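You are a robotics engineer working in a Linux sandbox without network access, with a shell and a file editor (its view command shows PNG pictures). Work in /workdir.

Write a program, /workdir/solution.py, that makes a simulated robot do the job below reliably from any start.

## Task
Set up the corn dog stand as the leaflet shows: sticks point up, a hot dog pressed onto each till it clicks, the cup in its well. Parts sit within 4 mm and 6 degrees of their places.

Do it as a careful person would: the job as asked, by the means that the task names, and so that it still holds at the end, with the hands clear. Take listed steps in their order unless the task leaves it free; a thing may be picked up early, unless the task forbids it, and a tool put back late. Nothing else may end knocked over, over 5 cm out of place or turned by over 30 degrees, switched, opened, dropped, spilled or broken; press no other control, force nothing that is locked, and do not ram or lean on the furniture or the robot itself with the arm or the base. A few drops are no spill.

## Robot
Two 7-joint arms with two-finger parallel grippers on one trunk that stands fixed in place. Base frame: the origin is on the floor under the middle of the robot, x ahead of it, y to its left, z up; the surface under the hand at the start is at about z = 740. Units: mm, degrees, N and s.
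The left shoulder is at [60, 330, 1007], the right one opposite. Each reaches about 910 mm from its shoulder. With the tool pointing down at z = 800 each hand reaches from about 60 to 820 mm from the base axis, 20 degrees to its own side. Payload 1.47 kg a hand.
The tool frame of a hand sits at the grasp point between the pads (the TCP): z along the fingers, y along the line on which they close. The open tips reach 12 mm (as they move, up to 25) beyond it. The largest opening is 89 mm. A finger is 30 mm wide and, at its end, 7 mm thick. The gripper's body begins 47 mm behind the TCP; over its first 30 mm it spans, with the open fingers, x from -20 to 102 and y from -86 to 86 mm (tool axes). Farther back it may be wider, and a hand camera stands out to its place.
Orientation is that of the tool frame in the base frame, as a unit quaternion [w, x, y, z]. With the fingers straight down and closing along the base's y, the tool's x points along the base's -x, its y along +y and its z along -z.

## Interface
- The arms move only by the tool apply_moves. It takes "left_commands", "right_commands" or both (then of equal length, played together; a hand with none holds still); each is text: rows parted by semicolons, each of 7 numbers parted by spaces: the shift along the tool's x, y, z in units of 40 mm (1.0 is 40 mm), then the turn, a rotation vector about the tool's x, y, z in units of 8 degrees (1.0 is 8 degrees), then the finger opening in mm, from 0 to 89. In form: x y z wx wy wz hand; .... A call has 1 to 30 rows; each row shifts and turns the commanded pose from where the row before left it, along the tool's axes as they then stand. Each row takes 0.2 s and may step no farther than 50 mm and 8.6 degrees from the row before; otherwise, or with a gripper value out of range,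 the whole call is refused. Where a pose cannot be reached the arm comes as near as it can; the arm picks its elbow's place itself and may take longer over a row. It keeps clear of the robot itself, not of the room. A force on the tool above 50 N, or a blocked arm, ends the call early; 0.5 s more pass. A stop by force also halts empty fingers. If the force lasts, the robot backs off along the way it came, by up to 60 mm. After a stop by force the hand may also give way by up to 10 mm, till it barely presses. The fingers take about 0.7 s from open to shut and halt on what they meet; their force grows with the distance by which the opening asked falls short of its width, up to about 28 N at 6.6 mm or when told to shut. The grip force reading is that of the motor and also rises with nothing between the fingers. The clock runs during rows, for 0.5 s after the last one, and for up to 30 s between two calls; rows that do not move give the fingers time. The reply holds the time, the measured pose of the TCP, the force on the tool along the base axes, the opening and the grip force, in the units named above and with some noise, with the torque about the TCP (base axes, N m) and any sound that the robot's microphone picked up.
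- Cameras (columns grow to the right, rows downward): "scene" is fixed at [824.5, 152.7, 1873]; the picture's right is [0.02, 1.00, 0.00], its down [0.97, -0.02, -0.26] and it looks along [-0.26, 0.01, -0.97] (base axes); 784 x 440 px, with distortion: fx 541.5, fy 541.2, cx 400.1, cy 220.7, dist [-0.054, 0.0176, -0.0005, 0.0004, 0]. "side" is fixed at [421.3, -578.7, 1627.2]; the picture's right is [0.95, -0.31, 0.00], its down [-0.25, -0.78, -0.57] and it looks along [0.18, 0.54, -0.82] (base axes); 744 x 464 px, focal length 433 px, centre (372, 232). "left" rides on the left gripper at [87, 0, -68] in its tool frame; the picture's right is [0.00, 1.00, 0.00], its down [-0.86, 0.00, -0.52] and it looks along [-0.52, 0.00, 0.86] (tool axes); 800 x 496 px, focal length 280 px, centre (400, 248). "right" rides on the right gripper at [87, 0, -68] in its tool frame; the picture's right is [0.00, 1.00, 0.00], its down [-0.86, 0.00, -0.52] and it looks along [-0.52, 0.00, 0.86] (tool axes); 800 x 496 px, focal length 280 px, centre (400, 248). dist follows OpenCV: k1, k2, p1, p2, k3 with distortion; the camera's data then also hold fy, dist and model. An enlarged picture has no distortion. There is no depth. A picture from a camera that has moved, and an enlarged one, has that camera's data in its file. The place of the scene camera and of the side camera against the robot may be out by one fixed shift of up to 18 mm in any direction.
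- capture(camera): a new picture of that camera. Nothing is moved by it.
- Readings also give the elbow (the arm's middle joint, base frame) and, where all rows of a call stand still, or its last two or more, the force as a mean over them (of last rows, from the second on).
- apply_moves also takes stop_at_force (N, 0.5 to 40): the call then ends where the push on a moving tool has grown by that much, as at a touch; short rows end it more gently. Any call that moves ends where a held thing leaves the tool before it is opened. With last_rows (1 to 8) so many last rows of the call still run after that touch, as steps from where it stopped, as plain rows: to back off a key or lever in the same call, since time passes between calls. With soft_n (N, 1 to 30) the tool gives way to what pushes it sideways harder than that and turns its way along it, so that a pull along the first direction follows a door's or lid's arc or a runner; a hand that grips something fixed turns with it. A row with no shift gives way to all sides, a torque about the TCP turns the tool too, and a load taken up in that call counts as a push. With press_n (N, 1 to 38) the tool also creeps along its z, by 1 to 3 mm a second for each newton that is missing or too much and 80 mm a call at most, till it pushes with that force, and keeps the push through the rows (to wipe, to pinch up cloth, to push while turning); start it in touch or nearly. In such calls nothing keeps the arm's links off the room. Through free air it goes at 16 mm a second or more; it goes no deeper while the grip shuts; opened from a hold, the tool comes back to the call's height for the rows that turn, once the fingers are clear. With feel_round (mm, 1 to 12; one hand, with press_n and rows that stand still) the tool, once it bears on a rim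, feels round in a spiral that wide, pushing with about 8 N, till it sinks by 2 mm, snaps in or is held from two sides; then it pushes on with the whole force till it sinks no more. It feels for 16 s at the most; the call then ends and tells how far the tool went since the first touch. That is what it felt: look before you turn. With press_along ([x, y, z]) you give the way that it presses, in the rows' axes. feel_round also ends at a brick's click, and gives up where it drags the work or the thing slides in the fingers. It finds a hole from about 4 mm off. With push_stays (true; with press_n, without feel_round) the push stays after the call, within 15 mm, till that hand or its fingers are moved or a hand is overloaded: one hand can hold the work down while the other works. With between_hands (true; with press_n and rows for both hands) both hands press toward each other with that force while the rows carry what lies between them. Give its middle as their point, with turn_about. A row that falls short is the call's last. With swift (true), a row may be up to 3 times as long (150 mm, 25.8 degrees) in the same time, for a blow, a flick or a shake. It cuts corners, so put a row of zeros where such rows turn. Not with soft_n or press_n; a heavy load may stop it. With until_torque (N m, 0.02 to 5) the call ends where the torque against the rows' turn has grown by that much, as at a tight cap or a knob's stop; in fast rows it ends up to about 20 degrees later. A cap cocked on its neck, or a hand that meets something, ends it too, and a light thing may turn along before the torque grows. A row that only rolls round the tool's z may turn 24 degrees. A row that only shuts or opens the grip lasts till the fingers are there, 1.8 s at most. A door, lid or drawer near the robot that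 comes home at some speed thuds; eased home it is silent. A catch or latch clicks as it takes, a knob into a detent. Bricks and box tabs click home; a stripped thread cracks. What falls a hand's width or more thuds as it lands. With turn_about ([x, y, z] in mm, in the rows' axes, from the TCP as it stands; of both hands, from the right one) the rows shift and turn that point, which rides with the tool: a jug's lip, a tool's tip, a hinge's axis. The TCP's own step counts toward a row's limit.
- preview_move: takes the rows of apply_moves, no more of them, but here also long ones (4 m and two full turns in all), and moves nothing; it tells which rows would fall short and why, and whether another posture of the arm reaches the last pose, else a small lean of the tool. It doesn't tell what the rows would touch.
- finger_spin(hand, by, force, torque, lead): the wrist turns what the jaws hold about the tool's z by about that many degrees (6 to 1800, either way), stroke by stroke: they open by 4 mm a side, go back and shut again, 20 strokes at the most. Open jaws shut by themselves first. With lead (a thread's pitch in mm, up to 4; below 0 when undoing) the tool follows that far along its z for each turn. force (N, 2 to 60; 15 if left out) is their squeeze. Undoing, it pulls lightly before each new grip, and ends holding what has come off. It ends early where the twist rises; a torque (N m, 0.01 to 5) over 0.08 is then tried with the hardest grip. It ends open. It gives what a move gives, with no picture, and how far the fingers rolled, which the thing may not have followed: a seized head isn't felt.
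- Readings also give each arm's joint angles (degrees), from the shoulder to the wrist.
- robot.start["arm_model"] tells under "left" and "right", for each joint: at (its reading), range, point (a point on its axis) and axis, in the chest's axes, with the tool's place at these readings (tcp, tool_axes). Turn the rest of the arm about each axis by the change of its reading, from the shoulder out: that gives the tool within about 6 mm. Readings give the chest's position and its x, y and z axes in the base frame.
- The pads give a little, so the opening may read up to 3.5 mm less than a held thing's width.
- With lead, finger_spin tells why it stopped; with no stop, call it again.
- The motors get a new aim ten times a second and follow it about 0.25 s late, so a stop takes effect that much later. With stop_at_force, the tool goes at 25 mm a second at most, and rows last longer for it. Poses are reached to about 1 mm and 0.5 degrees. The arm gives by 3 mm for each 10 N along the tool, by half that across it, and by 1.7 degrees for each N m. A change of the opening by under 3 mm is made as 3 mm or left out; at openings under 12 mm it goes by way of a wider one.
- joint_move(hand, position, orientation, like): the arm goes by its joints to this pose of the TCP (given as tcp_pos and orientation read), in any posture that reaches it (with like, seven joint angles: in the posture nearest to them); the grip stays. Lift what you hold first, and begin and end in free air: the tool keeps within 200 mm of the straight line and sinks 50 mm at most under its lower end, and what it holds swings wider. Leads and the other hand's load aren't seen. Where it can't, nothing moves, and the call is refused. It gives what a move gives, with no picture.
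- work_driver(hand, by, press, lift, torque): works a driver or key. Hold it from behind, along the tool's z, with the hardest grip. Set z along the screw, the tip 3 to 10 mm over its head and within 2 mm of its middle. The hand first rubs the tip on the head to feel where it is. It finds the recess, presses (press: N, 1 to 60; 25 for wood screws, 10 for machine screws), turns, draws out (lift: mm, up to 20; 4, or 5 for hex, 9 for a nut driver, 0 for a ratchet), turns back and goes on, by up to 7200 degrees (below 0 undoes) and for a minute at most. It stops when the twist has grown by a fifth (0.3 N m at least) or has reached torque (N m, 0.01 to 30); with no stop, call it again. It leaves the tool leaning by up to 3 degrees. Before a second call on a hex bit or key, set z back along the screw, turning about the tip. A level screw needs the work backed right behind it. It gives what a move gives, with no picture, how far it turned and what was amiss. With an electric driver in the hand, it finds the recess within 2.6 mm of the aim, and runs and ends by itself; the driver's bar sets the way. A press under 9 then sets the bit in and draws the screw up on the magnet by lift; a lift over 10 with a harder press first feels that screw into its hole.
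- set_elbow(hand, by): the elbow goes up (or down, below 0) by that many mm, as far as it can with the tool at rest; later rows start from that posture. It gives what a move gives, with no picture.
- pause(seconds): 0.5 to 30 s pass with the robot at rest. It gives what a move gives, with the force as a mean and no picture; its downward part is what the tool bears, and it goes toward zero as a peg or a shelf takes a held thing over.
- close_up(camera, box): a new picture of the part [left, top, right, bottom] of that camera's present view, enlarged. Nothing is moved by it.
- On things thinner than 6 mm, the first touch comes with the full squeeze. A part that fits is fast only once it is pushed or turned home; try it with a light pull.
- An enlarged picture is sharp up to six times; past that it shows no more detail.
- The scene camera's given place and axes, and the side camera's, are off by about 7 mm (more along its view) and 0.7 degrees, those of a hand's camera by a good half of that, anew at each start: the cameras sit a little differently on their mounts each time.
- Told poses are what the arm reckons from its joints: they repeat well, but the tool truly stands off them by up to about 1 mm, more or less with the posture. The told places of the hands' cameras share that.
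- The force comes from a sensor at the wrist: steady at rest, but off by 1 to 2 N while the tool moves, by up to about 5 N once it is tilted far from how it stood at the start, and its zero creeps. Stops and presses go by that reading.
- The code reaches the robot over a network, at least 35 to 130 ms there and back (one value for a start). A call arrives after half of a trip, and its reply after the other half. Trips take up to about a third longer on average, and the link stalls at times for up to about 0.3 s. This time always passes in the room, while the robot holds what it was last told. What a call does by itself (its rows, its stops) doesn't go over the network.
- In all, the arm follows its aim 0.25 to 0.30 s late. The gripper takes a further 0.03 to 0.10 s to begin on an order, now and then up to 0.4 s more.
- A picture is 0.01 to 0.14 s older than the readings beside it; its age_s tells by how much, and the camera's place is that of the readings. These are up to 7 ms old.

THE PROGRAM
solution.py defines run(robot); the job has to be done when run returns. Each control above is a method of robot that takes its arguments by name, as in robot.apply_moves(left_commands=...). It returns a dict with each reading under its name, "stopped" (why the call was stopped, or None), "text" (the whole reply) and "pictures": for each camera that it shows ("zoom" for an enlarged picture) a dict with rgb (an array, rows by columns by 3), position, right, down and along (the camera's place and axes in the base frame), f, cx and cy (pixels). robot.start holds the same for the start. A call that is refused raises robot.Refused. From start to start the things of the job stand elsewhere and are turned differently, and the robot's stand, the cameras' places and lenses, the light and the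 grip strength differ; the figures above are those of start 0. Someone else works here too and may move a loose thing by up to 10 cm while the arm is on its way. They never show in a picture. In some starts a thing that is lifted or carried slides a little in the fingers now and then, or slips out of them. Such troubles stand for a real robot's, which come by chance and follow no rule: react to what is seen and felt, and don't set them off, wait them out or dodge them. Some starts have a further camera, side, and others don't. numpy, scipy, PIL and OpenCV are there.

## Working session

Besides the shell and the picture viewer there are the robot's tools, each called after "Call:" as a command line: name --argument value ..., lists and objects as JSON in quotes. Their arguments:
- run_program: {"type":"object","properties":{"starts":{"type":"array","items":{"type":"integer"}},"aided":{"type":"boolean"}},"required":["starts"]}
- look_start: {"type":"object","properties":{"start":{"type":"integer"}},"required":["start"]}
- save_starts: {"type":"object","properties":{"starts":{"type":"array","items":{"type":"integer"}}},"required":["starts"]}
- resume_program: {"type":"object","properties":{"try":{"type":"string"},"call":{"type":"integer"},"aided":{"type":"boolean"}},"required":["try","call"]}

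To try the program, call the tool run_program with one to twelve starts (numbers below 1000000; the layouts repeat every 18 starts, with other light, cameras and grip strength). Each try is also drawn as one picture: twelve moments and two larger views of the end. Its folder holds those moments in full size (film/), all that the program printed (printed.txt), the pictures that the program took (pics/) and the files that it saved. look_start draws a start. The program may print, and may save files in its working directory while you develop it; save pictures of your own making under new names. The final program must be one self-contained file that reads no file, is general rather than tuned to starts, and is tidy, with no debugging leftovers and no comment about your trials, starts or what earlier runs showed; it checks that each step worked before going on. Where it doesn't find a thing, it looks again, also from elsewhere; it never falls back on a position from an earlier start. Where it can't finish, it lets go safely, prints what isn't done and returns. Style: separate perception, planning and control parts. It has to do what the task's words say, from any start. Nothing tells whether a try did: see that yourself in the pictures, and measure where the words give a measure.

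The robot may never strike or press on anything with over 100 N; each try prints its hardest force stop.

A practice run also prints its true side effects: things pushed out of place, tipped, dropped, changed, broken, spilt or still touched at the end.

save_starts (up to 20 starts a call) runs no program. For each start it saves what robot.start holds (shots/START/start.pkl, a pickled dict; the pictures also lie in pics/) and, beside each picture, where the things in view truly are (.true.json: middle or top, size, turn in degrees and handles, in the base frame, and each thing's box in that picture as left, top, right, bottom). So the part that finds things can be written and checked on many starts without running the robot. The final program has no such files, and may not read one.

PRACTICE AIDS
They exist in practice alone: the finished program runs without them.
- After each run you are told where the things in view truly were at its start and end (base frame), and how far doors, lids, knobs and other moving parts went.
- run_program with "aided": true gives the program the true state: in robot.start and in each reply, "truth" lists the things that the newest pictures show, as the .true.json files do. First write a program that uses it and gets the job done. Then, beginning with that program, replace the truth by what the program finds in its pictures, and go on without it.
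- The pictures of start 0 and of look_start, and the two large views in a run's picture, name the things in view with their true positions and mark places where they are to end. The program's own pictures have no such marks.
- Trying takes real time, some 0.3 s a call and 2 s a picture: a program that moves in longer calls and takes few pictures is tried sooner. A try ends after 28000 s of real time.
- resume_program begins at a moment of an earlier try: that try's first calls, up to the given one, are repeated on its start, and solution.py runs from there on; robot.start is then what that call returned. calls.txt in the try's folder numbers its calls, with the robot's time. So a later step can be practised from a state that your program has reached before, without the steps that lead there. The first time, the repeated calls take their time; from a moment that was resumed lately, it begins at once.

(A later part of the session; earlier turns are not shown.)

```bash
                                np.full(len(steps), self.opening[hand])])
        commands = ";".join(" ".join(f"{value:.5f}" for value in row) for row in rows)
        return self.note(self.robot.apply_moves(**{f"{hand}_commands": commands}, **options))

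    def fingers(self, hand, opening):
        if opening != self.opening[hand]:
            self.opening[hand] = opening
            self._rows(hand, np.zeros((2, 6)))

    def move(self, hand, goal, step=12.0, stop_at=None, loaded=False):
        """Go straight to the goal, or till the push has grown by stop_at; gives the robot's reply."""
        start = self.aim[hand] if loaded else self.pose(hand)
        shift, twist = goal.p - start.p, Rotation.from_matrix(start.R.T @ goal.R).as_rotvec()
        count = int(np.clip(np.ceil(max(np.linalg.norm(shift) / step, np.linalg.norm(twist) / self.ROW_TURN)), 1, 30))
        steps = np.array([[*(shift @ start.R @ turn(twist * row / count)), *twist] for row in range(count)]) / count
        reply = self._rows(hand, steps, **({"stop_at_force": stop_at} if stop_at else {}))
        self.aim[hand] = goal
        if reply["stopped"]:
            share = (self.pose(hand).p - start.p) @ shift / max(shift @ shift, 1e-6)
            self.aim[hand] = Pose(start.p + share * shift, start.R @ turn(twist * np.clip(share, 0.0, 1.0)))
        return reply

    def swing(self, hand, posture, pose=None, splits=3):
        """Go by the joints to the posture; a move that is refused is made in two halves."""
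        pose = pose or self.models[hand].pose(posture)
        x, y, z, w = Rotation.from_matrix(pose.R).as_quat().tolist()
        try:
            reply = self.note(self.robot.joint_move(hand=hand, position=pose.p.tolist(), orientation=[w, x, y, z],
                                                    like=np.degrees(posture).tolist()))
        except self.robot.Refused as refusal:
            if not splits:
                raise Setback(f"the {hand} arm can't go that way ({refusal})") from refusal
            self.swing(hand, (self.posture(hand) + posture) / 2, None, splits - 1)
            self.swing(hand, posture, pose, splits - 1)
            return
        self.aim[hand] = self.pose(hand)
        if reply["stopped"]:
            raise Setback(f"the {hand} arm was stopped on its way ({reply['stopped']})")


class Cameras:
    """Takes pictures, with the robot's own parts left out of them."""

    def __init__(self, robot, arms):
        self.robot, self.arms = robot, arms
        pictures = robot.start["pictures"]
        self.fixed = {name: told_pose(pictures[name]) for name in ("scene", "side") if name in pictures}
        self.mounts = {hand: arms.pose(hand).inverse() @ told_pose(pictures[hand]) for hand in HANDS}
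        self.calibrated = set()

    def look(self, camera):
        picture = self.arms.note(self.robot.capture(camera=camera))["pictures"][camera]
        pose = self.fixed.get(camera) or self.arms.pose(camera) @ self.mounts[camera]
        solids = []
        for hand in HANDS:
            centres, radii = hand_balls(self.arms.width(hand))
            margin = 0.5 if camera == hand and hand in self.calibrated else 5.0
            solids += list(ball_solids(self.arms.pose(hand).to_base(centres), radii + margin))
            if camera != hand:
                links, radii = self.arms.models[hand].link_balls(self.arms.posture(hand))
                solids += list(ball_solids(links[0], radii))
        return View(picture, pose).without(*solids)
E
cat > src/f_job.py <<'E'


# ======================================================================================
# The job
# ======================================================================================

PARKED = np.radians([-42.4, -14.7, -3.1, 115.0, -0.8, 79.5, 134.9])    # either arm, out at its own side
HAND_FOR = {STICK: "left", HOT_DOG: "right", CUP: "right"}
TRIES = 6


class Unfinished(Exception):
    """The job can't be brought to its end."""


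def other_hand(hand):
    return HANDS[hand == "left"]


def looking(direction, weight=6.0):
    """A cost for a camera that doesn't look this way."""
    return lambda camera: weight * angle_between(camera.R[:, 2], direction) ** 2


def oblique(direction, tilt):
    """The way down, tilted by so many degrees toward this level direction."""
    return np.sin(np.radians(tilt)) * unit(level(direction)) - np.cos(np.radians(tilt)) * UP


class Workplace:
    """The robot at its table: gets about, and finds out where things are."""

    def __init__(self, robot):
        self.arms = Arms(robot)
        self.cameras = Cameras(robot, self.arms)
        self.scene = Scene(doubt=150.0)
        self.planner = Planner(self.scene, self.arms.models, self.arms.posture)
        self.loads = {}            # hand -> the part in it, in its tool frame
        self.examined = set()      # kinds whose loose parts have been measured from close by

    # ---- getting about ------------------------------------------------------------

    def travel(self, hand, posture, pose=None):
        def path_to(goal):
            return self.planner.path(hand, goal, self.arms.width(hand), self.loads.get(hand))

        path = path_to(posture)
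        if path is None:
            for step in path_to(PARKED) or []:
                self.arms.swing(hand, step)
            path = path_to(posture)
        if path is None:
            raise Setback(f"the {hand} arm finds no clear way")
        for step in path[:-1]:
            self.arms.swing(hand, step)
        self.arms.swing(hand, path[-1], pose)

    def park(self, *hands):
        for hand in hands:
            parked = self.arms.models[hand].pose(PARKED)
            if np.linalg.norm(self.arms.pose(hand).p - parked.p) > 15.0:
                self.travel(hand, PARKED)

    def look_at(self, hand, target, distance, cost_of):
        """A view of the target by the camera of this empty hand."""
        self.arms.fingers(hand, 89.0)
        stroke = self.planner.viewpoint(hand, self.cameras.mounts[hand], target, distance, cost_of)
        if stroke is None:
            raise Setback(f"the {hand} hand has nowhere to look from")
        self.travel(hand, stroke.posture, stroke.poses[0])
        return self.cameras.look(hand)

    def unobstructed(self, view, target, but=()):
        """The view without the parts that stand between its camera and the target."""
        parts = self.scene.parts() + [load.moved(self.arms.pose(hand)) for hand, load in self.loads.items()]
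        reach = np.linalg.norm(level(target - view.pose.p)) + 200.0 * (target[2] <= self.scene.block.p[2])
        return view.without(*(part_solid(part, 1.0) for part in parts if not any(part is other for other in but)
                              and part.head[2] > target[2] - 60.0
                              and np.linalg.norm(level(part.middle - view.pose.p)) < reach + 5.0))

    # ---- the whole table ----------------------------------------------------------

    def overviews(self):
        """Views of the table: by the fixed cameras, then by each empty hand from several places."""
        self.park(*HANDS)
        yield from map(self.cameras.look, self.cameras.fixed)
        for hand, side in zip(HANDS, (1.0, -1.0)):
            if hand not in self.loads:
                for x, y in ((600.0, 100.0), (520.0, 380.0), (780.0, 300.0)):
                    target = np.array([x, side * y, self.scene.table_z])
                    yield self.look_at(hand, target, 420.0, looking(-UP, 3.0))
                self.park(hand)

    def survey(self):
        """Find the leaflet, the block and the trays, and note what has been moved."""
        scene, missing = self.scene, {"leaflet", "block", STICK_REST, RIBBED_BOARD}
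        for view in self.overviews():
            if "leaflet" in missing and (leaflet := find_leaflet(view, scene.table_z)):
                scene.leaflet = leaflet
                missing.remove("leaflet")
            if scene.leaflet:
                view = view.without(leaflet_solid(scene.leaflet, 5.0))
            if "block" in missing and (block := find_block(view, scene.table_z)):
                scene.move_block(settled(scene.block, block))
                missing.remove("block")
            for tray in missing & {STICK_REST, RIBBED_BOARD}:
                if pose := find_tray(view, tray, scene.table_z):
                    scene.move_tray(tray, settled(scene.trays.get(tray), pose))
                    missing.remove(tray)
            if not scene.cup_is_in() and not any(load.kind is CUP for load in self.loads.values()):
                self.spot_cup(view)
            if not missing:
                return
        raise Unfinished("not all of the leaflet, the block and the two trays can be found")

    def likely_cups(self, view):
        scene = self.scene
        return [cup for score, cup in find_cups(view, scene.table_z, 5)
                if score > 0.4 and not (scene.block and scene.on_block(cup.foot)) and not scene.tray_under(cup.foot)]

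    def spot_cup(self, view):
        cups, known = self.likely_cups(view), self.scene.cup
        if cups and not (known and any(known.distance_to(cup) < 15.0 for cup in cups)):
            self.scene.cup = cups[0]
            self.examined.discard(CUP)

    def get_bearings(self):
        """Survey the table, calibrate the cameras on the block, and measure the parts from close by."""
        self.survey()
        self.scene.doubt = min(self.scene.doubt, 35.0)
        for hand, kinds in (("right", (HOT_DOG, CUP)), ("left", (STICK,))):
            self.park(other_hand(hand))
            if hand not in self.cameras.calibrated:
                self.calibrate(hand)
            for kind in kinds:
                self.examine(kind)
        self.park(*HANDS)
        for name in self.cameras.fixed:
            view = self.cameras.look(name)
            if block := find_block(view, self.scene.table_z):
                self.cameras.fixed[name] = calibrate_fixed_camera(view, block, self.scene)
        self.survey()
        self.scene.doubt = 0.0

    def calibrate(self, hand):
        """Find how the camera truly sits on the hand, and the block with it."""
        scene, views = self.scene, []

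        def sameness(camera):
            alike = sum(np.exp(-(turn_between(camera.R, view.pose.R) / 1.1) ** 2) for view in views)
            return 4.0 * alike + 4.0 * (1.0 + camera.R[2, 2])

        for _ in range(4):
            views.append(self.look_at(hand, scene.block.p, 260.0, sameness))
        block = find_block(views[0], scene.table_z) or scene.block
        correction, found, support = calibrate_mount(views, block, range(6), 10.0)
        if abs(found.p[2] - block.p[2]) < 4.0:      # the table's height as known is better than as measured
            correction, found, support = calibrate_mount(views, block, range(6), 0.02)
        if support < 0.65:
            raise Setback("the block isn't seen alike from all sides")
        scene.table_z = found.p[2] - BLOCK_SIZE[2]
        scene.move_block(found)
        self.cameras.mounts[hand] = self.cameras.mounts[hand] @ correction
        self.cameras.calibrated.add(hand)

    # ---- the loose parts ----------------------------------------------------------

    def examine(self, kind):
        """Measure the loose parts of this kind from close by, unless that is done already."""
        if kind not in self.examined:
            self.examine_cup() if kind is CUP else self.examine_rods(kind)
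            self.examined.add(kind)

    def nearest_hand(self, place, kind):
        hand = HAND_FOR[kind]
        far_over = place[1] * (1.0 if hand == "left" else -1.0) < -120.0
        return other_hand(hand) if far_over and other_hand(hand) in self.cameras.calibrated else hand

    def examine_cup(self):
        def guesses():
            if self.scene.cup:
                yield self.scene.cup
            for view in self.overviews():
                yield from self.likely_cups(view.without(leaflet_solid(self.scene.leaflet, -15.0)))

        for guess in guesses():
            hand = self.nearest_hand(guess.foot, CUP)
            self.park(other_hand(hand))
            view = self.look_at(hand, guess.head, 200.0, looking(-UP, 3.0))
            near = [cup for _, cup in find_cups(view, self.scene.table_z) if cup.distance_to(guess) < 50.0]
            if cup := measure_cup([view], (near or [guess])[0], 10.0):
                self.scene.cup = cup
                return
        raise Unfinished("the cup can't be found standing on the table")

    def examine_rods(self, kind):
        scene, tray = self.scene, TRAY_OF[kind]
        wanted = len(HOLE_OFFSETS) - len(scene.sticks if kind is STICK else scene.hot_dogs)
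        found = self.rods_near(kind, scene.trays[tray].p, scene.trays[tray].R[:, 1], tray)
        views = self.overviews()
        while len(found) < wanted and (view := next(views, None)):
            for _, guess in self.likely_rods(view, kind, 0.25):
                if len(found) < wanted and not any(same_rod(guess, rod) for rod in found):
                    more = self.rods_near(kind, guess.middle, guess.axis)
                    found += [rod for rod in more if not any(same_rod(rod, known) for known in found)]
        scene.loose = [part for part in scene.loose if part.kind is not kind] + found
        if wanted and not found:
            raise Unfinished(f"no further {kind.name} can be found")

    def likely_rods(self, view, kind, least):
        """What looks like a lying rod in this view, each put at the height at which it would rest."""
        scene, rods = self.scene, []
        standing = [*scene.sticks.values(), *scene.hot_dogs.values()]
        view = view.without(leaflet_solid(scene.leaflet, 10.0), *(part_solid(part, 4.0) for part in standing))
        for score, rod in find_rods(view, kind, scene.table_z, scene.table_z + 18.0):
            on_white = kind is STICK and scene.tray_under(rod.middle) is RIBBED_BOARD
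            if score > least and not on_white:
                ray = rod.middle - view.pose.p
                rise = scene.resting_height(kind, rod.middle) - rod.middle[2]
                rods.append((score, Part(kind, rod.foot + ray * rise / ray[2], rod.axis)))
        return rods

    def rods_near(self, kind, place, axis, tray=None):
        """The rods round this place, from a view from above and one toward their ends."""
        scene, hand = self.scene, self.nearest_hand(place, kind)
        self.park(other_hand(hand))
        ends = [oblique(turn(UP * skew) @ axis * way, 50) for way in (1, -1) for skew in (-0.35, 0.35)]
        views = [self.look_at(hand, place, 240.0, looking(-UP)),
                 self.look_at(hand, place, 240.0, lambda camera: min(looking(way, 20.0)(camera) for way in ends))]
        if tray:
            rough = find_tray(views[0].without(leaflet_solid(scene.leaflet, 10.0)), tray, scene.table_z)
            pose, support = measure_tray(views, tray, rough or scene.trays[tray])
            if support < 0.5:
                raise Setback(f"the tray for each {kind.name} isn't where it was")
            scene.move_tray(tray, pose)
        rods = []
        for _, guess in self.likely_rods(views[0], kind, 0.3):
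            rod = measure_lying(views, guess, False) or measure_lying(views, guess, True)
            if rod and not any(same_rod(rod, known) for known in rods):
                rod = with_foot_first(views, rod)
                rods.append(measure_lying(views, rod, False) or rod)
        return rods

    def measure_block(self, view):
        """Put the block where this close view shows it."""
        scene = self.scene
        free = [number for number in range(len(HOLE_OFFSETS)) if number not in scene.sticks]
        block, support = measure_block([self.unobstructed(view, scene.block.p)], scene.block, free,
                                       [3.0, 3.0, 0.02, 0.015], (8, 4, 2, 2))
        if support < 0.5:
            raise Setback("the block isn't where it was")
        scene.move_block(block)


def settled(known, seen):
    """The known pose of an oblong thing, unless a rough look shows it elsewhere."""
    if known is None:
        return seen
    if seen.R[:, 0] @ known.R[:, 0] < 0:
        seen = slid(seen, [0.0, 0.0, 0.0, np.pi])
    return known if np.linalg.norm(seen.p - known.p) < 7.0 and turn_between(seen.R, known.R) < 0.06 else seen


def same_rod(rod, other):
    offset = rod.middle - other.middle
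    return (np.linalg.norm(np.cross(offset, other.axis)) < 14.0 and np.linalg.norm(offset) < 60.0
            and abs(rod.axis @ other.axis) > 0.97)
E
cat > src/g_job2.py <<'E'


class Job(Workplace):
    """Sets the parts in, one by one, and checks each step."""

    def do(self):
        self.persist(self.get_bearings)
        for _ in range(3):
            for kind, placed in ((STICK, self.scene.sticks), (HOT_DOG, self.scene.hot_dogs)):
                shoulder = self.arms.models[HAND_FOR[kind]].points[0]
                for number in sorted(range(len(HOLE_OFFSETS)),
                                     key=lambda number: -np.linalg.norm(self.scene.hole(number) - shoulder)):
                    if number not in placed:
                        self.persist(self.set_in, kind, number)
            if not self.scene.cup_is_in():
                self.persist(self.set_in, CUP, None)
            if self.persist(self.inspect_stand):
                return
        raise Unfinished("the stand doesn't pass its last check")

    def persist(self, step, *arguments):
        """Do the step; after a setback, look at the table again and do it anew."""
        for attempt in range(TRIES):
            try:
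                if attempt:
                    self.recover()
                return step(*arguments)
            except Setback as setback:
                print(f"Setback: {setback}.")
        raise Unfinished("a step failed again and again")

    def recover(self):
        for hand in list(self.loads):
            if not self.has_load(hand):
                self.examined.discard(self.loads.pop(hand).kind)
        self.survey()

    def has_load(self, hand):
        return abs(self.arms.width(hand) - 2 * self.loads[hand].kind.radius) < 1.2 + 0.12 * self.loads[hand].kind.radius * 2

    def held(self, hand):
        """The part in this hand, in the base frame."""
        if not self.has_load(hand):
            raise Setback(f"the {self.loads[hand].kind.name} isn't in the fingers")
        return self.loads[hand].moved(self.arms.pose(hand))

    def hold(self, hand, part):
        self.loads[hand] = part.moved(self.arms.pose(hand).inverse())

    def set_in(self, kind, number):
        """Bring a part of this kind to its place."""
        while not self.loads:
            self.examine(kind)
            hand, part, stroke, direct = self.choose(kind, self.scene.goal(kind, number))
            self.take(hand, part, stroke)
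            if not direct:
                self.put_aside(hand)
        hand, = self.loads
        stroke, view = self.bring_above(hand, number)
        if kind is HOT_DOG:
            self.press_on(hand, number, stroke, view)
        else:
            self.lower_in(hand, number, stroke, view)

    # ---- taking ---------------------------------------------------------------------

    def choose(self, kind, goal):
        """A hand, a part, the stroke that takes it, and whether that hand can also set it in."""
        scene, hands = self.scene, (HAND_FOR[kind], other_hand(HAND_FOR[kind]))
        parts = [scene.cup] if kind is CUP else [part for part in scene.loose if part.kind is kind]
        parts.sort(key=lambda part: (-round((part.middle[2] - scene.resting_height(kind, part.middle)) / 5),
                                     part.middle[0]))
        if not parts:
            self.examined.discard(kind)
            raise Setback(f"no loose {kind.name} is known")
        for target in (goal, None):
            for part in parts:
                plans = []
                for hand in hands:
                    if not plans or min(plans)[0] > 3.0:
                        self.park(other_hand(hand))
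                        if plan := self.planner.transfer(hand, part, target):
                            plans.append((plan[0] + 1.5 * hands.index(hand), hand, plan[1]))
                if plans:
                    _, hand, stroke = min(plans)
                    return hand, part, stroke, target is goal
        raise Unfinished(f"neither hand can take a {kind.name}")

    def take(self, hand, part, stroke):
        arms, kind = self.arms, part.kind
        self.park(other_hand(hand))
        arms.fingers(hand, 89.0 if kind is CUP else kind.opening)
        self.travel(hand, stroke.posture, stroke.poses[0])
        view = self.cameras.look(hand)
        found = measure_cup([view], part, 5.0) if kind is CUP else measure_lying([view], part, False)
        if not found or found.distance_to(part) > 5.0:
            self.examined.discard(kind)
            raise Setback(f"the {kind.name} isn't where it was")
        hover, grasp, lifted = (part.motion_to(found) @ pose for pose in stroke.poses)
        arms.move(hand, hover)
        if arms.move(hand, grasp, stop_at=4.0)["stopped"] and np.linalg.norm(arms.pose(hand).p - grasp.p) > 3.0:
            arms.move(hand, hover)
            self.examined.discard(kind)
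            raise Setback(f"the fingers met something on their way to the {kind.name}")
        arms.fingers(hand, 0.0)
        self.hold(hand, found)
        if not self.has_load(hand):
            self.let_go(hand, hover)
            self.examined.discard(kind)
            raise Setback(f"the fingers missed the {kind.name}")
        if kind is CUP:
            self.scene.cup = None
        else:
            self.scene.loose.remove(part)
        self.hold(hand, check_in_hand(self.cameras.look(hand), found, arms.pose(hand))[0])
        arms.move(hand, lifted)
        self.held(hand)

    def let_go(self, hand, away):
        kind = self.loads.pop(hand).kind
        self.arms.fingers(hand, kind.opening)
        self.arms.move(hand, away, loaded=True)

    def put_aside(self, hand):
        """Put the held part down where it can be taken anew."""
        load = self.loads[hand]
        stroke = self.planner.set_down(hand, load, None)
        if stroke is None:
            raise Unfinished(f"there is no place to put the {load.kind.name} down")
        self.travel(hand, stroke.posture, stroke.poses[0])
        self.arms.move(hand, stroke.poses[1].shifted(-2.0 * (load.kind is CUP) * UP), 8.0, stop_at=4.0)
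        part = self.held(hand)
        self.let_go(hand, stroke.poses[2])
        if part.kind is CUP:
            self.scene.cup = Part(CUP, level(part.foot) + self.scene.table_z * UP, UP)
        else:
            self.scene.loose.append(part)
        self.examined.discard(part.kind)

    # ---- carrying -------------------------------------------------------------------

    def bring_above(self, hand, number):
        """Carry the held part to above its place: the stroke that sets it in, and the view from there."""
        for _ in range(4):
            load = self.loads[hand]
            stroke = self.planner.set_down(hand, load, self.scene.goal(load.kind, number))
            if stroke is None:
                self.put_aside(hand)
                raise Setback(f"the {load.kind.name} can't be set in as it is held")
            self.travel(hand, stroke.posture, stroke.poses[0])
            view = self.cameras.look(hand)
            found, steady = check_in_hand(view, self.held(hand), self.arms.pose(hand))
            if steady:
                self.hold(hand, found)
                return stroke, view
            self.measure_load(hand, view)
        self.put_aside(hand)
        raise Setback(f"the {load.kind.name} doesn't sit still in the fingers")

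    def measure_load(self, hand, own_view):
        """Let the other hand look from the side at how the part sits in this one."""
        tool, part, helper = self.arms.pose(hand), self.held(hand), other_hand(hand)
        sides = [oblique(way * tool.R[:, 1], 70) for way in (1, -1)]
        side_view = self.look_at(helper, part.at(40.0), 280.0,
                                 lambda camera: min(looking(side)(camera) for side in sides))
        side_view = self.unobstructed_for_load(side_view, part)
        self.park(helper)
        found = measure_in_hand(own_view, side_view, part, tool)
        if found is None:
            self.put_aside(hand)
            raise Setback(f"the {part.kind.name} can't be made out in the fingers")
        print(f"The {part.kind.name} has moved by {found.distance_to(part):.0f} mm in the fingers.")
        self.hold(hand, found)

    def unobstructed_for_load(self, view, part):
        reach = np.linalg.norm(level(part.middle - view.pose.p))
        return view.without(*(part_solid(other, 1.0) for other in self.scene.parts()
                              if np.linalg.norm(level(other.middle - view.pose.p)) < reach - 10.0))

    # ---- setting in -----------------------------------------------------------------

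    def lower_in(self, hand, number, stroke, view):
        """Lower the stick into its hole, or the cup into its well, feeling for the opening."""
        arms, scene, load = self.arms, self.scene, self.loads[hand]
        self.measure_block(view)
        kind, goal = load.kind, scene.goal(load.kind, number)
        direction = facing(stroke.poses[1])
        seated, free = pose_for(load, goal, direction), (ENGAGEMENT[kind] + 4.0) * UP
        for ahead, aside in TAPS:
            trial = seated.shifted(ahead * direction + aside * np.cross(UP, direction))
            if arms.move(hand, trial.shifted(free), stop_at=4.0)["stopped"]:
                break
            touched = arms.move(hand, trial.shifted(-5.0 * UP), 5.0, stop_at=6.0)["stopped"]
            short = self.held(hand).foot[2] - goal.foot[2]
            if touched and short < 3.0:
                self.let_go(hand, trial.shifted(stroke.poses[2].p - stroke.poses[1].p))
                return self.confirm(hand, kind, number)
            arms.move(hand, trial.shifted(free), loaded=True)
            if not touched:
                break
        self.start_over(hand, seated.shifted(free + 16.0 * UP))

    def start_over(self, hand, above):
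        kind = self.loads[hand].kind
        self.arms.move(hand, above, loaded=True)
        self.measure_load(hand, self.cameras.look(hand))
        raise Setback(f"the {kind.name} doesn't go in")

    def confirm(self, hand, kind, number):
        """See that the part that was let go stands in its place."""
        scene = self.scene
        view, goal = self.cameras.look(hand), scene.goal(kind, number)
        clear = self.unobstructed(view, goal.middle)
        found = measure_cup([clear], goal, 5.0) if kind is CUP else measure_standing([clear], goal, scene.block)
        if kind is CUP:
            scene.cup = found or goal
        else:
            (scene.sticks if kind is STICK else scene.hot_dogs)[number] = found or goal
        return found

    def press_on(self, hand, number, stroke, view):
        """Slip the hot dog over its stick's point and press it down till it clicks."""
        arms, scene, load = self.arms, self.scene, self.loads[hand]
        clear = self.unobstructed(view, scene.sticks[number].middle, but=[scene.sticks[number]])
        stick = measure_standing([clear], scene.goal(STICK, number), scene.block)
        if stick is None:
            raise Setback("the stick isn't seen where it stood")
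        direction = facing(stroke.poses[1])
        seated = pose_for(load, scene.goal(HOT_DOG, number), direction)
        on_point = pose_for(load, Part(HOT_DOG, stick.head, UP), direction)
        above = on_point.shifted(20.0 * UP)
        arms.move(hand, on_point.shifted(8.0 * UP), stop_at=3.0)
        free_force = arms.lift_force(hand)
        if (arms.move(hand, on_point.shifted(-16.0 * UP), 4.0, stop_at=3.0)["stopped"]
                or arms.move(hand, seated.shifted(12.0 * UP), 6.0, stop_at=5.0)["stopped"]):
            self.start_over(hand, above)
        reply = arms.move(hand, seated.shifted(-6.0 * UP), 4.0, stop_at=4.0)
        if not reply["stopped"]:
            self.start_over(hand, above)
        for force in (20.0, 26.0, 32.0):
            if clicked(reply):
                break
            self.held(hand)
            reply = arms.move(hand, arms.aim[hand].shifted(-24.0 * UP), 2.0, stop_at=force, loaded=True)
        if not clicked(reply):
            raise Unfinished("a hot dog doesn't click")
        self.leave_upright(hand, number, direction, stroke.poses[2].p - stroke.poses[1].p, free_force)

    def leave_upright(self, hand, number, direction, way_out, free_force):
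        """Take the load off the mounted hot dog, centre it over its hole and open the fingers gently."""
        arms, scene = self.arms, self.scene
        height = arms.pose(hand).p[2]
        self.measure_block(self.cameras.look(hand))
        upright = pose_for(self.loads[hand], scene.goal(HOT_DOG, number), direction)
        for rise in np.arange(1.0, 8.0):
            arms.move(hand, upright.shifted((height + rise - upright.p[2]) * UP), loaded=True)
            if arms.lift_force(hand) < free_force + 0.6:
                break
        for opening in (18.0, 21.0, 24.0):
            arms.fingers(hand, opening)
        self.let_go(hand, arms.aim[hand].shifted(way_out))
        return self.confirm(hand, HOT_DOG, number)

    def straighten(self, number):
        """Take hold of a hot dog that leans, and leave it upright."""
        arms, scene = self.arms, self.scene
        part, goal = scene.hot_dogs[number], scene.goal(HOT_DOG, number)
        for hand in ("right", "left"):
            self.park(other_hand(hand))
            if stroke := self.planner.regrip(hand, part, goal):
                break
        else:
            raise Unfinished("a hot dog that leans is out of reach")
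        away, seated = stroke.poses
        arms.fingers(hand, HOT_DOG.opening)
        self.travel(hand, stroke.posture, away)
        self.measure_block(self.cameras.look(hand))
        del scene.hot_dogs[number]
        part = self.confirm(hand, HOT_DOG, number)
        if part is None:
            raise Setback("the hot dog isn't seen where it stood")
        free_force = arms.lift_force(hand)
        if arms.move(hand, goal.motion_to(part) @ seated, 8.0, stop_at=3.0)["stopped"]:
            arms.move(hand, away)
            raise Setback("the fingers met something on their way to the hot dog")
        arms.fingers(hand, 0.0)
        self.hold(hand, scene.hot_dogs.pop(number))
        self.leave_upright(hand, number, facing(seated), away.p - seated.p, free_force)

    # ---- the last check -------------------------------------------------------------

    def inspect_stand(self):
        """Look at the stand from two sides and set right what leans; True if all was in its place."""
        scene, hand = self.scene, "right"
        self.park(other_hand(hand))
        along, across = scene.block.R[:, 0], scene.block.R[:, 1]
        views = []
        for skew in (0.7, -0.7):
            ways = [oblique(way * (across + skew * along), 55) for way in (1, -1)]
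            views.append(self.look_at(hand, scene.block.p + 90.0 * UP, 300.0,
                                      lambda camera: min(looking(way)(camera) for way in ways)))
        for view in views:
            self.measure_block(view)
        fine = True
        for number, known in list(scene.hot_dogs.items()):
            goal = scene.goal(HOT_DOG, number)
            clear = [self.unobstructed(view, goal.middle, but=[known, scene.sticks[number]]) for view in views]
            found = measure_standing(clear, goal, scene.block)
            if found is None:
                raise Setback("a hot dog isn't seen where it stood")
            scene.hot_dogs[number] = found
        cup = measure_cup([self.unobstructed(view, scene.cup.head, but=[scene.cup]) for view in views],
                          scene.goal(CUP), 5.0)
        if cup is None:
            raise Setback("the cup isn't seen in its well")
        for number, found in list(scene.hot_dogs.items()):
            if np.linalg.norm(level(found.middle - scene.hole(number))) > 2.8:
                self.straighten(number)
                fine = False
        return fine

    def withdraw(self):
        for hand in list(self.loads):
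            self.put_aside(hand) if self.has_load(hand) else self.loads.pop(hand)
        self.park(*HANDS)

    def undone(self):
        count, scene = len(HOLE_OFFSETS), self.scene
        return (f"{count - len(scene.sticks)} sticks and {count - len(scene.hot_dogs)} hot dogs are not set in; "
                f"the cup is {'in' if scene.block and scene.cup_is_in() else 'not in'} its well")


TAPS = [(0.0, 0.0), (1.6, 0.0), (-1.6, 0.0), (0.0, 1.4), (0.0, -1.4), (3.4, 0.0), (-3.4, 0.0)]


def facing(tool):
    """The level way in which the fingers of a tool face that holds an upright part."""
    return unit(np.cross(UP, tool.R[:, 1])) * np.sign(np.cross(UP, tool.R[:, 1]) @ (tool.R[:, 2] - tool.R[:, 0]))


def clicked(reply):
    heard = str(reply.get("heard", ""))
    return "snap" in heard or "click" in heard


def run(robot):
    job = Job(robot)
    try:
        job.do()
        print("The stand is set up.")
    except (Unfinished, robot.Refused) as reason:
        print(f"Not finished: {reason}. {job.undone()}.")
    try:
        job.withdraw()
    except (Setback, Unfinished, robot.Refused) as reason:
        print(f"The hands couldn't be drawn clear: {reason}.")
E
cat > dev/log.py <<'E'


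# ---- development logging ----
import pickle as _pk, time as _tm, sys as _sys, traceback as _tb
np.set_printoptions(precision=1,suppress=True,linewidth=200)
class _Rob:
    def __init__(s,r): s.r=r; s.start=r.start; s.Refused=r.Refused; s.n=0; s.truth=r.start.get('truth'); s.calls=0
    def who(s):
        f=_sys._getframe(2); names=[]
        while f and len(names)<2:
            n=f.f_code.co_name
            if n not in ('_rows','move','look','swing','travel','look_at','note','<genexpr>','w','persist'): names.append(n)
            f=f.f_back
        return names
    def show(s,rep,h,tag):
        s.calls+=1
        print('  %3d %6.1f %-22s'%(s.calls,rep['time'],tag),h[0],np.array(rep[h+'_tcp_pos']),'F',rep.get(h+'_mean force',rep[h+'_force']),'w',rep[h+'_width'],rep[h+'_grasp_force'],(rep['stopped'] or '')[:130].replace('the force on the tool changed by as much as','F'),rep.get('heard',''))
        return rep
    def apply_moves(s,**k): return s.show(s.r.apply_moves(**k),'left' if 'left_commands' in k else 'right','<'.join(s.who()))
    def joint_move(s,**k):
        try: return s.show(s.r.joint_move(**k),k['hand'],'J '+'<'.join(s.who()))
        except s.r.Refused as e: print('  REFUSED',e); raise
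    def capture(s,camera):
        rep=s.r.capture(camera=camera); s.calls+=1; s.n+=1; name='%03d_%s'%(s.n,s.who()[0]); pic=dict(rep['pictures'][camera]); rgb=pic.pop('rgb'); j=s.job
        s.truth=rep.get('truth'); print('  %3d %6.1f PIC'%(s.calls,rep['time']),name,camera)
        def plain(x):
            if isinstance(x,Pose): return ('Pose',x.p,x.R)
            if isinstance(x,Part): return ('Part',x.kind.name,x.foot,x.axis,x.girth)
            if isinstance(x,dict): return {(k.length if isinstance(k,Tray) else k):plain(v) for k,v in x.items()}
            if isinstance(x,list): return [plain(v) for v in x]
            return x
        _pk.dump(dict(pic=pic,camera=camera,last={k:v for k,v in {**j.arms.readings,**rep}.items() if k!='pictures'},truth=s.truth,scene=plain(vars(j.scene)),loads=plain(j.loads),mounts=plain(j.cameras.mounts),fixed=plain(j.cameras.fixed),calibrated=set(j.cameras.calibrated)),open(name+'.pkl','wb')); cv2.imwrite(name+'.png',rgb[...,::-1])
        return rep
_rob=None
def _true(p):
    if not _rob or not _rob.truth: return ''
    c=[t for t in _rob.truth if p.kind.name in t['name']]
    if not c: return 'no truth'
    t=min(c,key=lambda t:np.linalg.norm(t['centre']-p.middle)); return 'err %s tilt %s'%(p.middle-t['centre'],t['tilt'])
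def _fmt(x):
    if isinstance(x,Part): return '%s mid %s ax %s g%.2f %s'%(x.kind.name,x.middle,np.round(x.axis*57.3),x.girth,_true(x))
    if isinstance(x,Pose): return '%s %.1f'%(x.p,np.degrees(bearing(x.R[:,0])))
    if isinstance(x,Fit): return 'fit'
    if isinstance(x,tuple): return ' | '.join(map(_fmt,x))
    if isinstance(x,float): return '%.2f'%x
    return str(x)
_last={}
_fit=PartFitter.fit
def _pf(self,*a,**k):
    r=_fit(self,*a,**k); f=r[1]; n=len(f.seen)//len(self.views); S=f.seen.reshape(-1,n); M=f.matched.reshape(-1,n)
    _last['fit']=' '.join('%d/%d'%(M[:,w].sum(),S[:,w].sum()) for w in (SIDES,FOOT,HEAD))+' v%s'%(f.values*[1,1,1,57,57,100]); return r
PartFitter.fit=_pf
def _wrap(name):
    f=globals()[name]
    def w(*a,**k):
        _last['fit']=''; t=_tm.time(); r=f(*a,**k); print('        .',name,_fmt(r),_last['fit'],'(%.1fs)'%(_tm.time()-t) if _tm.time()-t>1.5 else ''); return r
    globals()[name]=w
for _n in 'find_block find_tray find_leaflet calibrate_mount calibrate_fixed_camera measure_block measure_tray check_in_hand measure_in_hand measure_lying measure_standing measure_cup with_foot_first'.split(): _wrap(_n)
_init=Job.__init__
def _ji(self,robot): robot.job=self; _init(self,robot)
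Job.__init__=_ji
_choose=Job.choose
def _ch(self,kind,goal):
    t=_tm.time(); r=_choose(self,kind,goal); print('== CHOOSE',kind.name,r[0],r[1].middle,'direct',r[3],'cost %.1f'%r[2].cost,'lean %.0f'%np.degrees(np.arcsin(-r[2].load.axis[2])),'foot',r[2].load.foot,'(%.1fs)'%(_tm.time()-t)); return r
Job.choose=_ch
_run=run
def run(robot):
    global _rob
    _rob=_Rob(robot)
    try: _run(_rob)
    except Exception: print('CRASH'); print(_tb.format_exc())
E
cat > build.sh <<'E'
#!/bin/sh
cd /workdir; cat src/*.py > solution.py; for f in "$@"; do cat $f >> solution.py; done; python -c "import ast;ast.parse(open('solution.py').read())"; wc -l solution.py
E
chmod +x build.sh; python -m pyflakes --version 2>&1 | head -1; python --version
```

```text
python3.13: No module named pyflakes
Python 3.13.15
```

```bash
cd /workdir && ls -la . src dev runs && wc -l src/*.py && cat build.sh
```

```text
.:
total 76
drwxr-xr-x  8 agent agent  4096 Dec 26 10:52 .
drwxr-xr-x 22 root  root   4096 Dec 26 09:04 ..
-rwxr-xr-x  1 agent agent   178 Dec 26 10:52 build.sh
drwxr-xr-x  2 agent agent  4096 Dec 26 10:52 dev
drwxr-xr-x  2 agent agent  4096 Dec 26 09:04 pics
drwxr-xr-x 16 agent agent  4096 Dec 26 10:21 runs
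drwxr-xr-x 20 agent agent  4096 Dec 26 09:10 shots
-rw-r--r--  1 agent agent 34266 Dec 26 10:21 solution.py
drwxr-xr-x  2 agent agent  4096 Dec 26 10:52 src
drwxr-xr-x  3 agent agent  4096 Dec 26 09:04 start0
-rw-r--r--  1 agent agent   738 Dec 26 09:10 summ.py

dev:
total 144
drwxr-xr-x 2 agent agent  4096 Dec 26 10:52 .
drwxr-xr-x 8 agent agent  4096 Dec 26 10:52 ..
-rw-r--r-- 1 agent agent  4764 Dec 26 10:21 aided1.py
-rw-r--r-- 1 agent agent 18623 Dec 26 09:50 all.py
-rw-r--r-- 1 agent agent  3285 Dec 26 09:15 base.py
-rw-r--r-- 1 agent agent  1187 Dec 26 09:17 grid.py
-rw-r--r-- 1 agent agent  2037 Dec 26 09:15 kin.py
-rw-r--r-- 1 agent agent  3369 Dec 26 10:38 lib.py
-rw-r--r-- 1 agent agent  4194 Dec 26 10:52 log.py
-rw-r--r-- 1 agent agent   479 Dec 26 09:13 mont.py
-rw-r--r-- 1 agent agent  1125 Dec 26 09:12 p1.py
-rw-r--r-- 1 agent agent  1045 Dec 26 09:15 p2.py
-rw-r--r-- 1 agent agent  2198 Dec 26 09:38 p3.py
-rw-r--r-- 1 agent agent  1574 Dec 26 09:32 p4.py
-rw-r--r-- 1 agent agent  5600 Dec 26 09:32 p4x.py
-rw-r--r-- 1 agent agent   987 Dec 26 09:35 p5.py
-rw-r--r-- 1 agent agent  5832 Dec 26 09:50 p6.py
-rw-r--r-- 1 agent agent  1320 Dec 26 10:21 p7.py
-rw-r--r-- 1 agent agent  1235 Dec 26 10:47 plantest.py
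-rw-r--r-- 1 agent agent  1880 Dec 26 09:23 reach.py
-rw-r--r-- 1 agent agent   638 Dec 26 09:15 t1.py
-rw-r--r-- 1 agent agent   874 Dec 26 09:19 t2.py
-rw-r--r-- 1 agent agent  2198 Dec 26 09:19 t3.py
-rw-r--r-- 1 agent agent  1060 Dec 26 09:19 t4.py
-rw-r--r-- 1 agent agent  1307 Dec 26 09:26 t5.py
-rw-r--r-- 1 agent agent   732 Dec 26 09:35 t6.py
-rw-r--r-- 1 agent agent  1559 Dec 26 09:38 t7.py
-rw-r--r-- 1 agent agent  1613 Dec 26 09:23 truth.py

runs:
total 64
drwxr-xr-x 16 agent agent 4096 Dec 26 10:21 .
drwxr-xr-x  8 agent agent 4096 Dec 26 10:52 ..
drwxr-xr-x  4 agent agent 4096 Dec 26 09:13 002_start0
drwxr-xr-x  4 agent agent 4096 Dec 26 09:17 003_start0
drwxr-xr-x  4 agent agent 4096 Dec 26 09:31 004_start0
drwxr-xr-x  4 agent agent 4096 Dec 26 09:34 005_start0
drwxr-xr-x  3 agent agent 4096 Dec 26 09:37 006_start0
drwxr-xr-x  4 agent agent 4096 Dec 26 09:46 007_start0
drwxr-xr-x  4 agent agent 4096 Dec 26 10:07 008_start1
drwxr-xr-x  4 agent agent 4096 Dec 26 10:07 008_start2
drwxr-xr-x  4 agent agent 4096 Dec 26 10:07 008_start3
drwxr-xr-x  4 agent agent 4096 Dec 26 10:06 008_start4
drwxr-xr-x  4 agent agent 4096 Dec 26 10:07 008_start5
drwxr-xr-x  4 agent agent 4096 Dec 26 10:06 008_start6
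drwxr-xr-x  4 agent agent 4096 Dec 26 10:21 009_start2
drwxr-xr-x  4 agent agent 4096 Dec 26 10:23 010_start2

src:
total 128
drwxr-xr-x 2 agent agent  4096 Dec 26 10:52 .
drwxr-xr-x 8 agent agent  4096 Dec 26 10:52 ..
-rw-r--r-- 1 agent agent  8712 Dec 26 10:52 a_head.py
-rw-r--r-- 1 agent agent 10751 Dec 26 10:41 b_see.py
-rw-r--r-- 1 agent agent  7514 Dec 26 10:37 b_see2.py
-rw-r--r-- 1 agent agent  9572 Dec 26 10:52 b_see3.py
-rw-r--r-- 1 agent agent 10198 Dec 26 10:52 c_plan.py
-rw-r--r-- 1 agent agent 18774 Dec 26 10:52 d_plan2.py
-rw-r--r-- 1 agent agent  5189 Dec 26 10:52 e_control.py
-rw-r--r-- 1 agent agent 13065 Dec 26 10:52 f_job.py
-rw-r--r-- 1 agent agent 17016 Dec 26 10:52 g_job2.py
   241 src/a_head.py
   234 src/b_see.py
   156 src/b_see2.py
   186 src/b_see3.py
   199 src/c_plan.py
   330 src/d_plan2.py
   105 src/e_control.py
   267 src/f_job.py
   356 src/g_job2.py
  2074 total
#!/bin/sh
cd /workdir; cat src/*.py > solution.py; for f in "$@"; do cat $f >> solution.py; done; python -c "import ast;ast.parse(open('solution.py').read())"; wc -l solution.py
```

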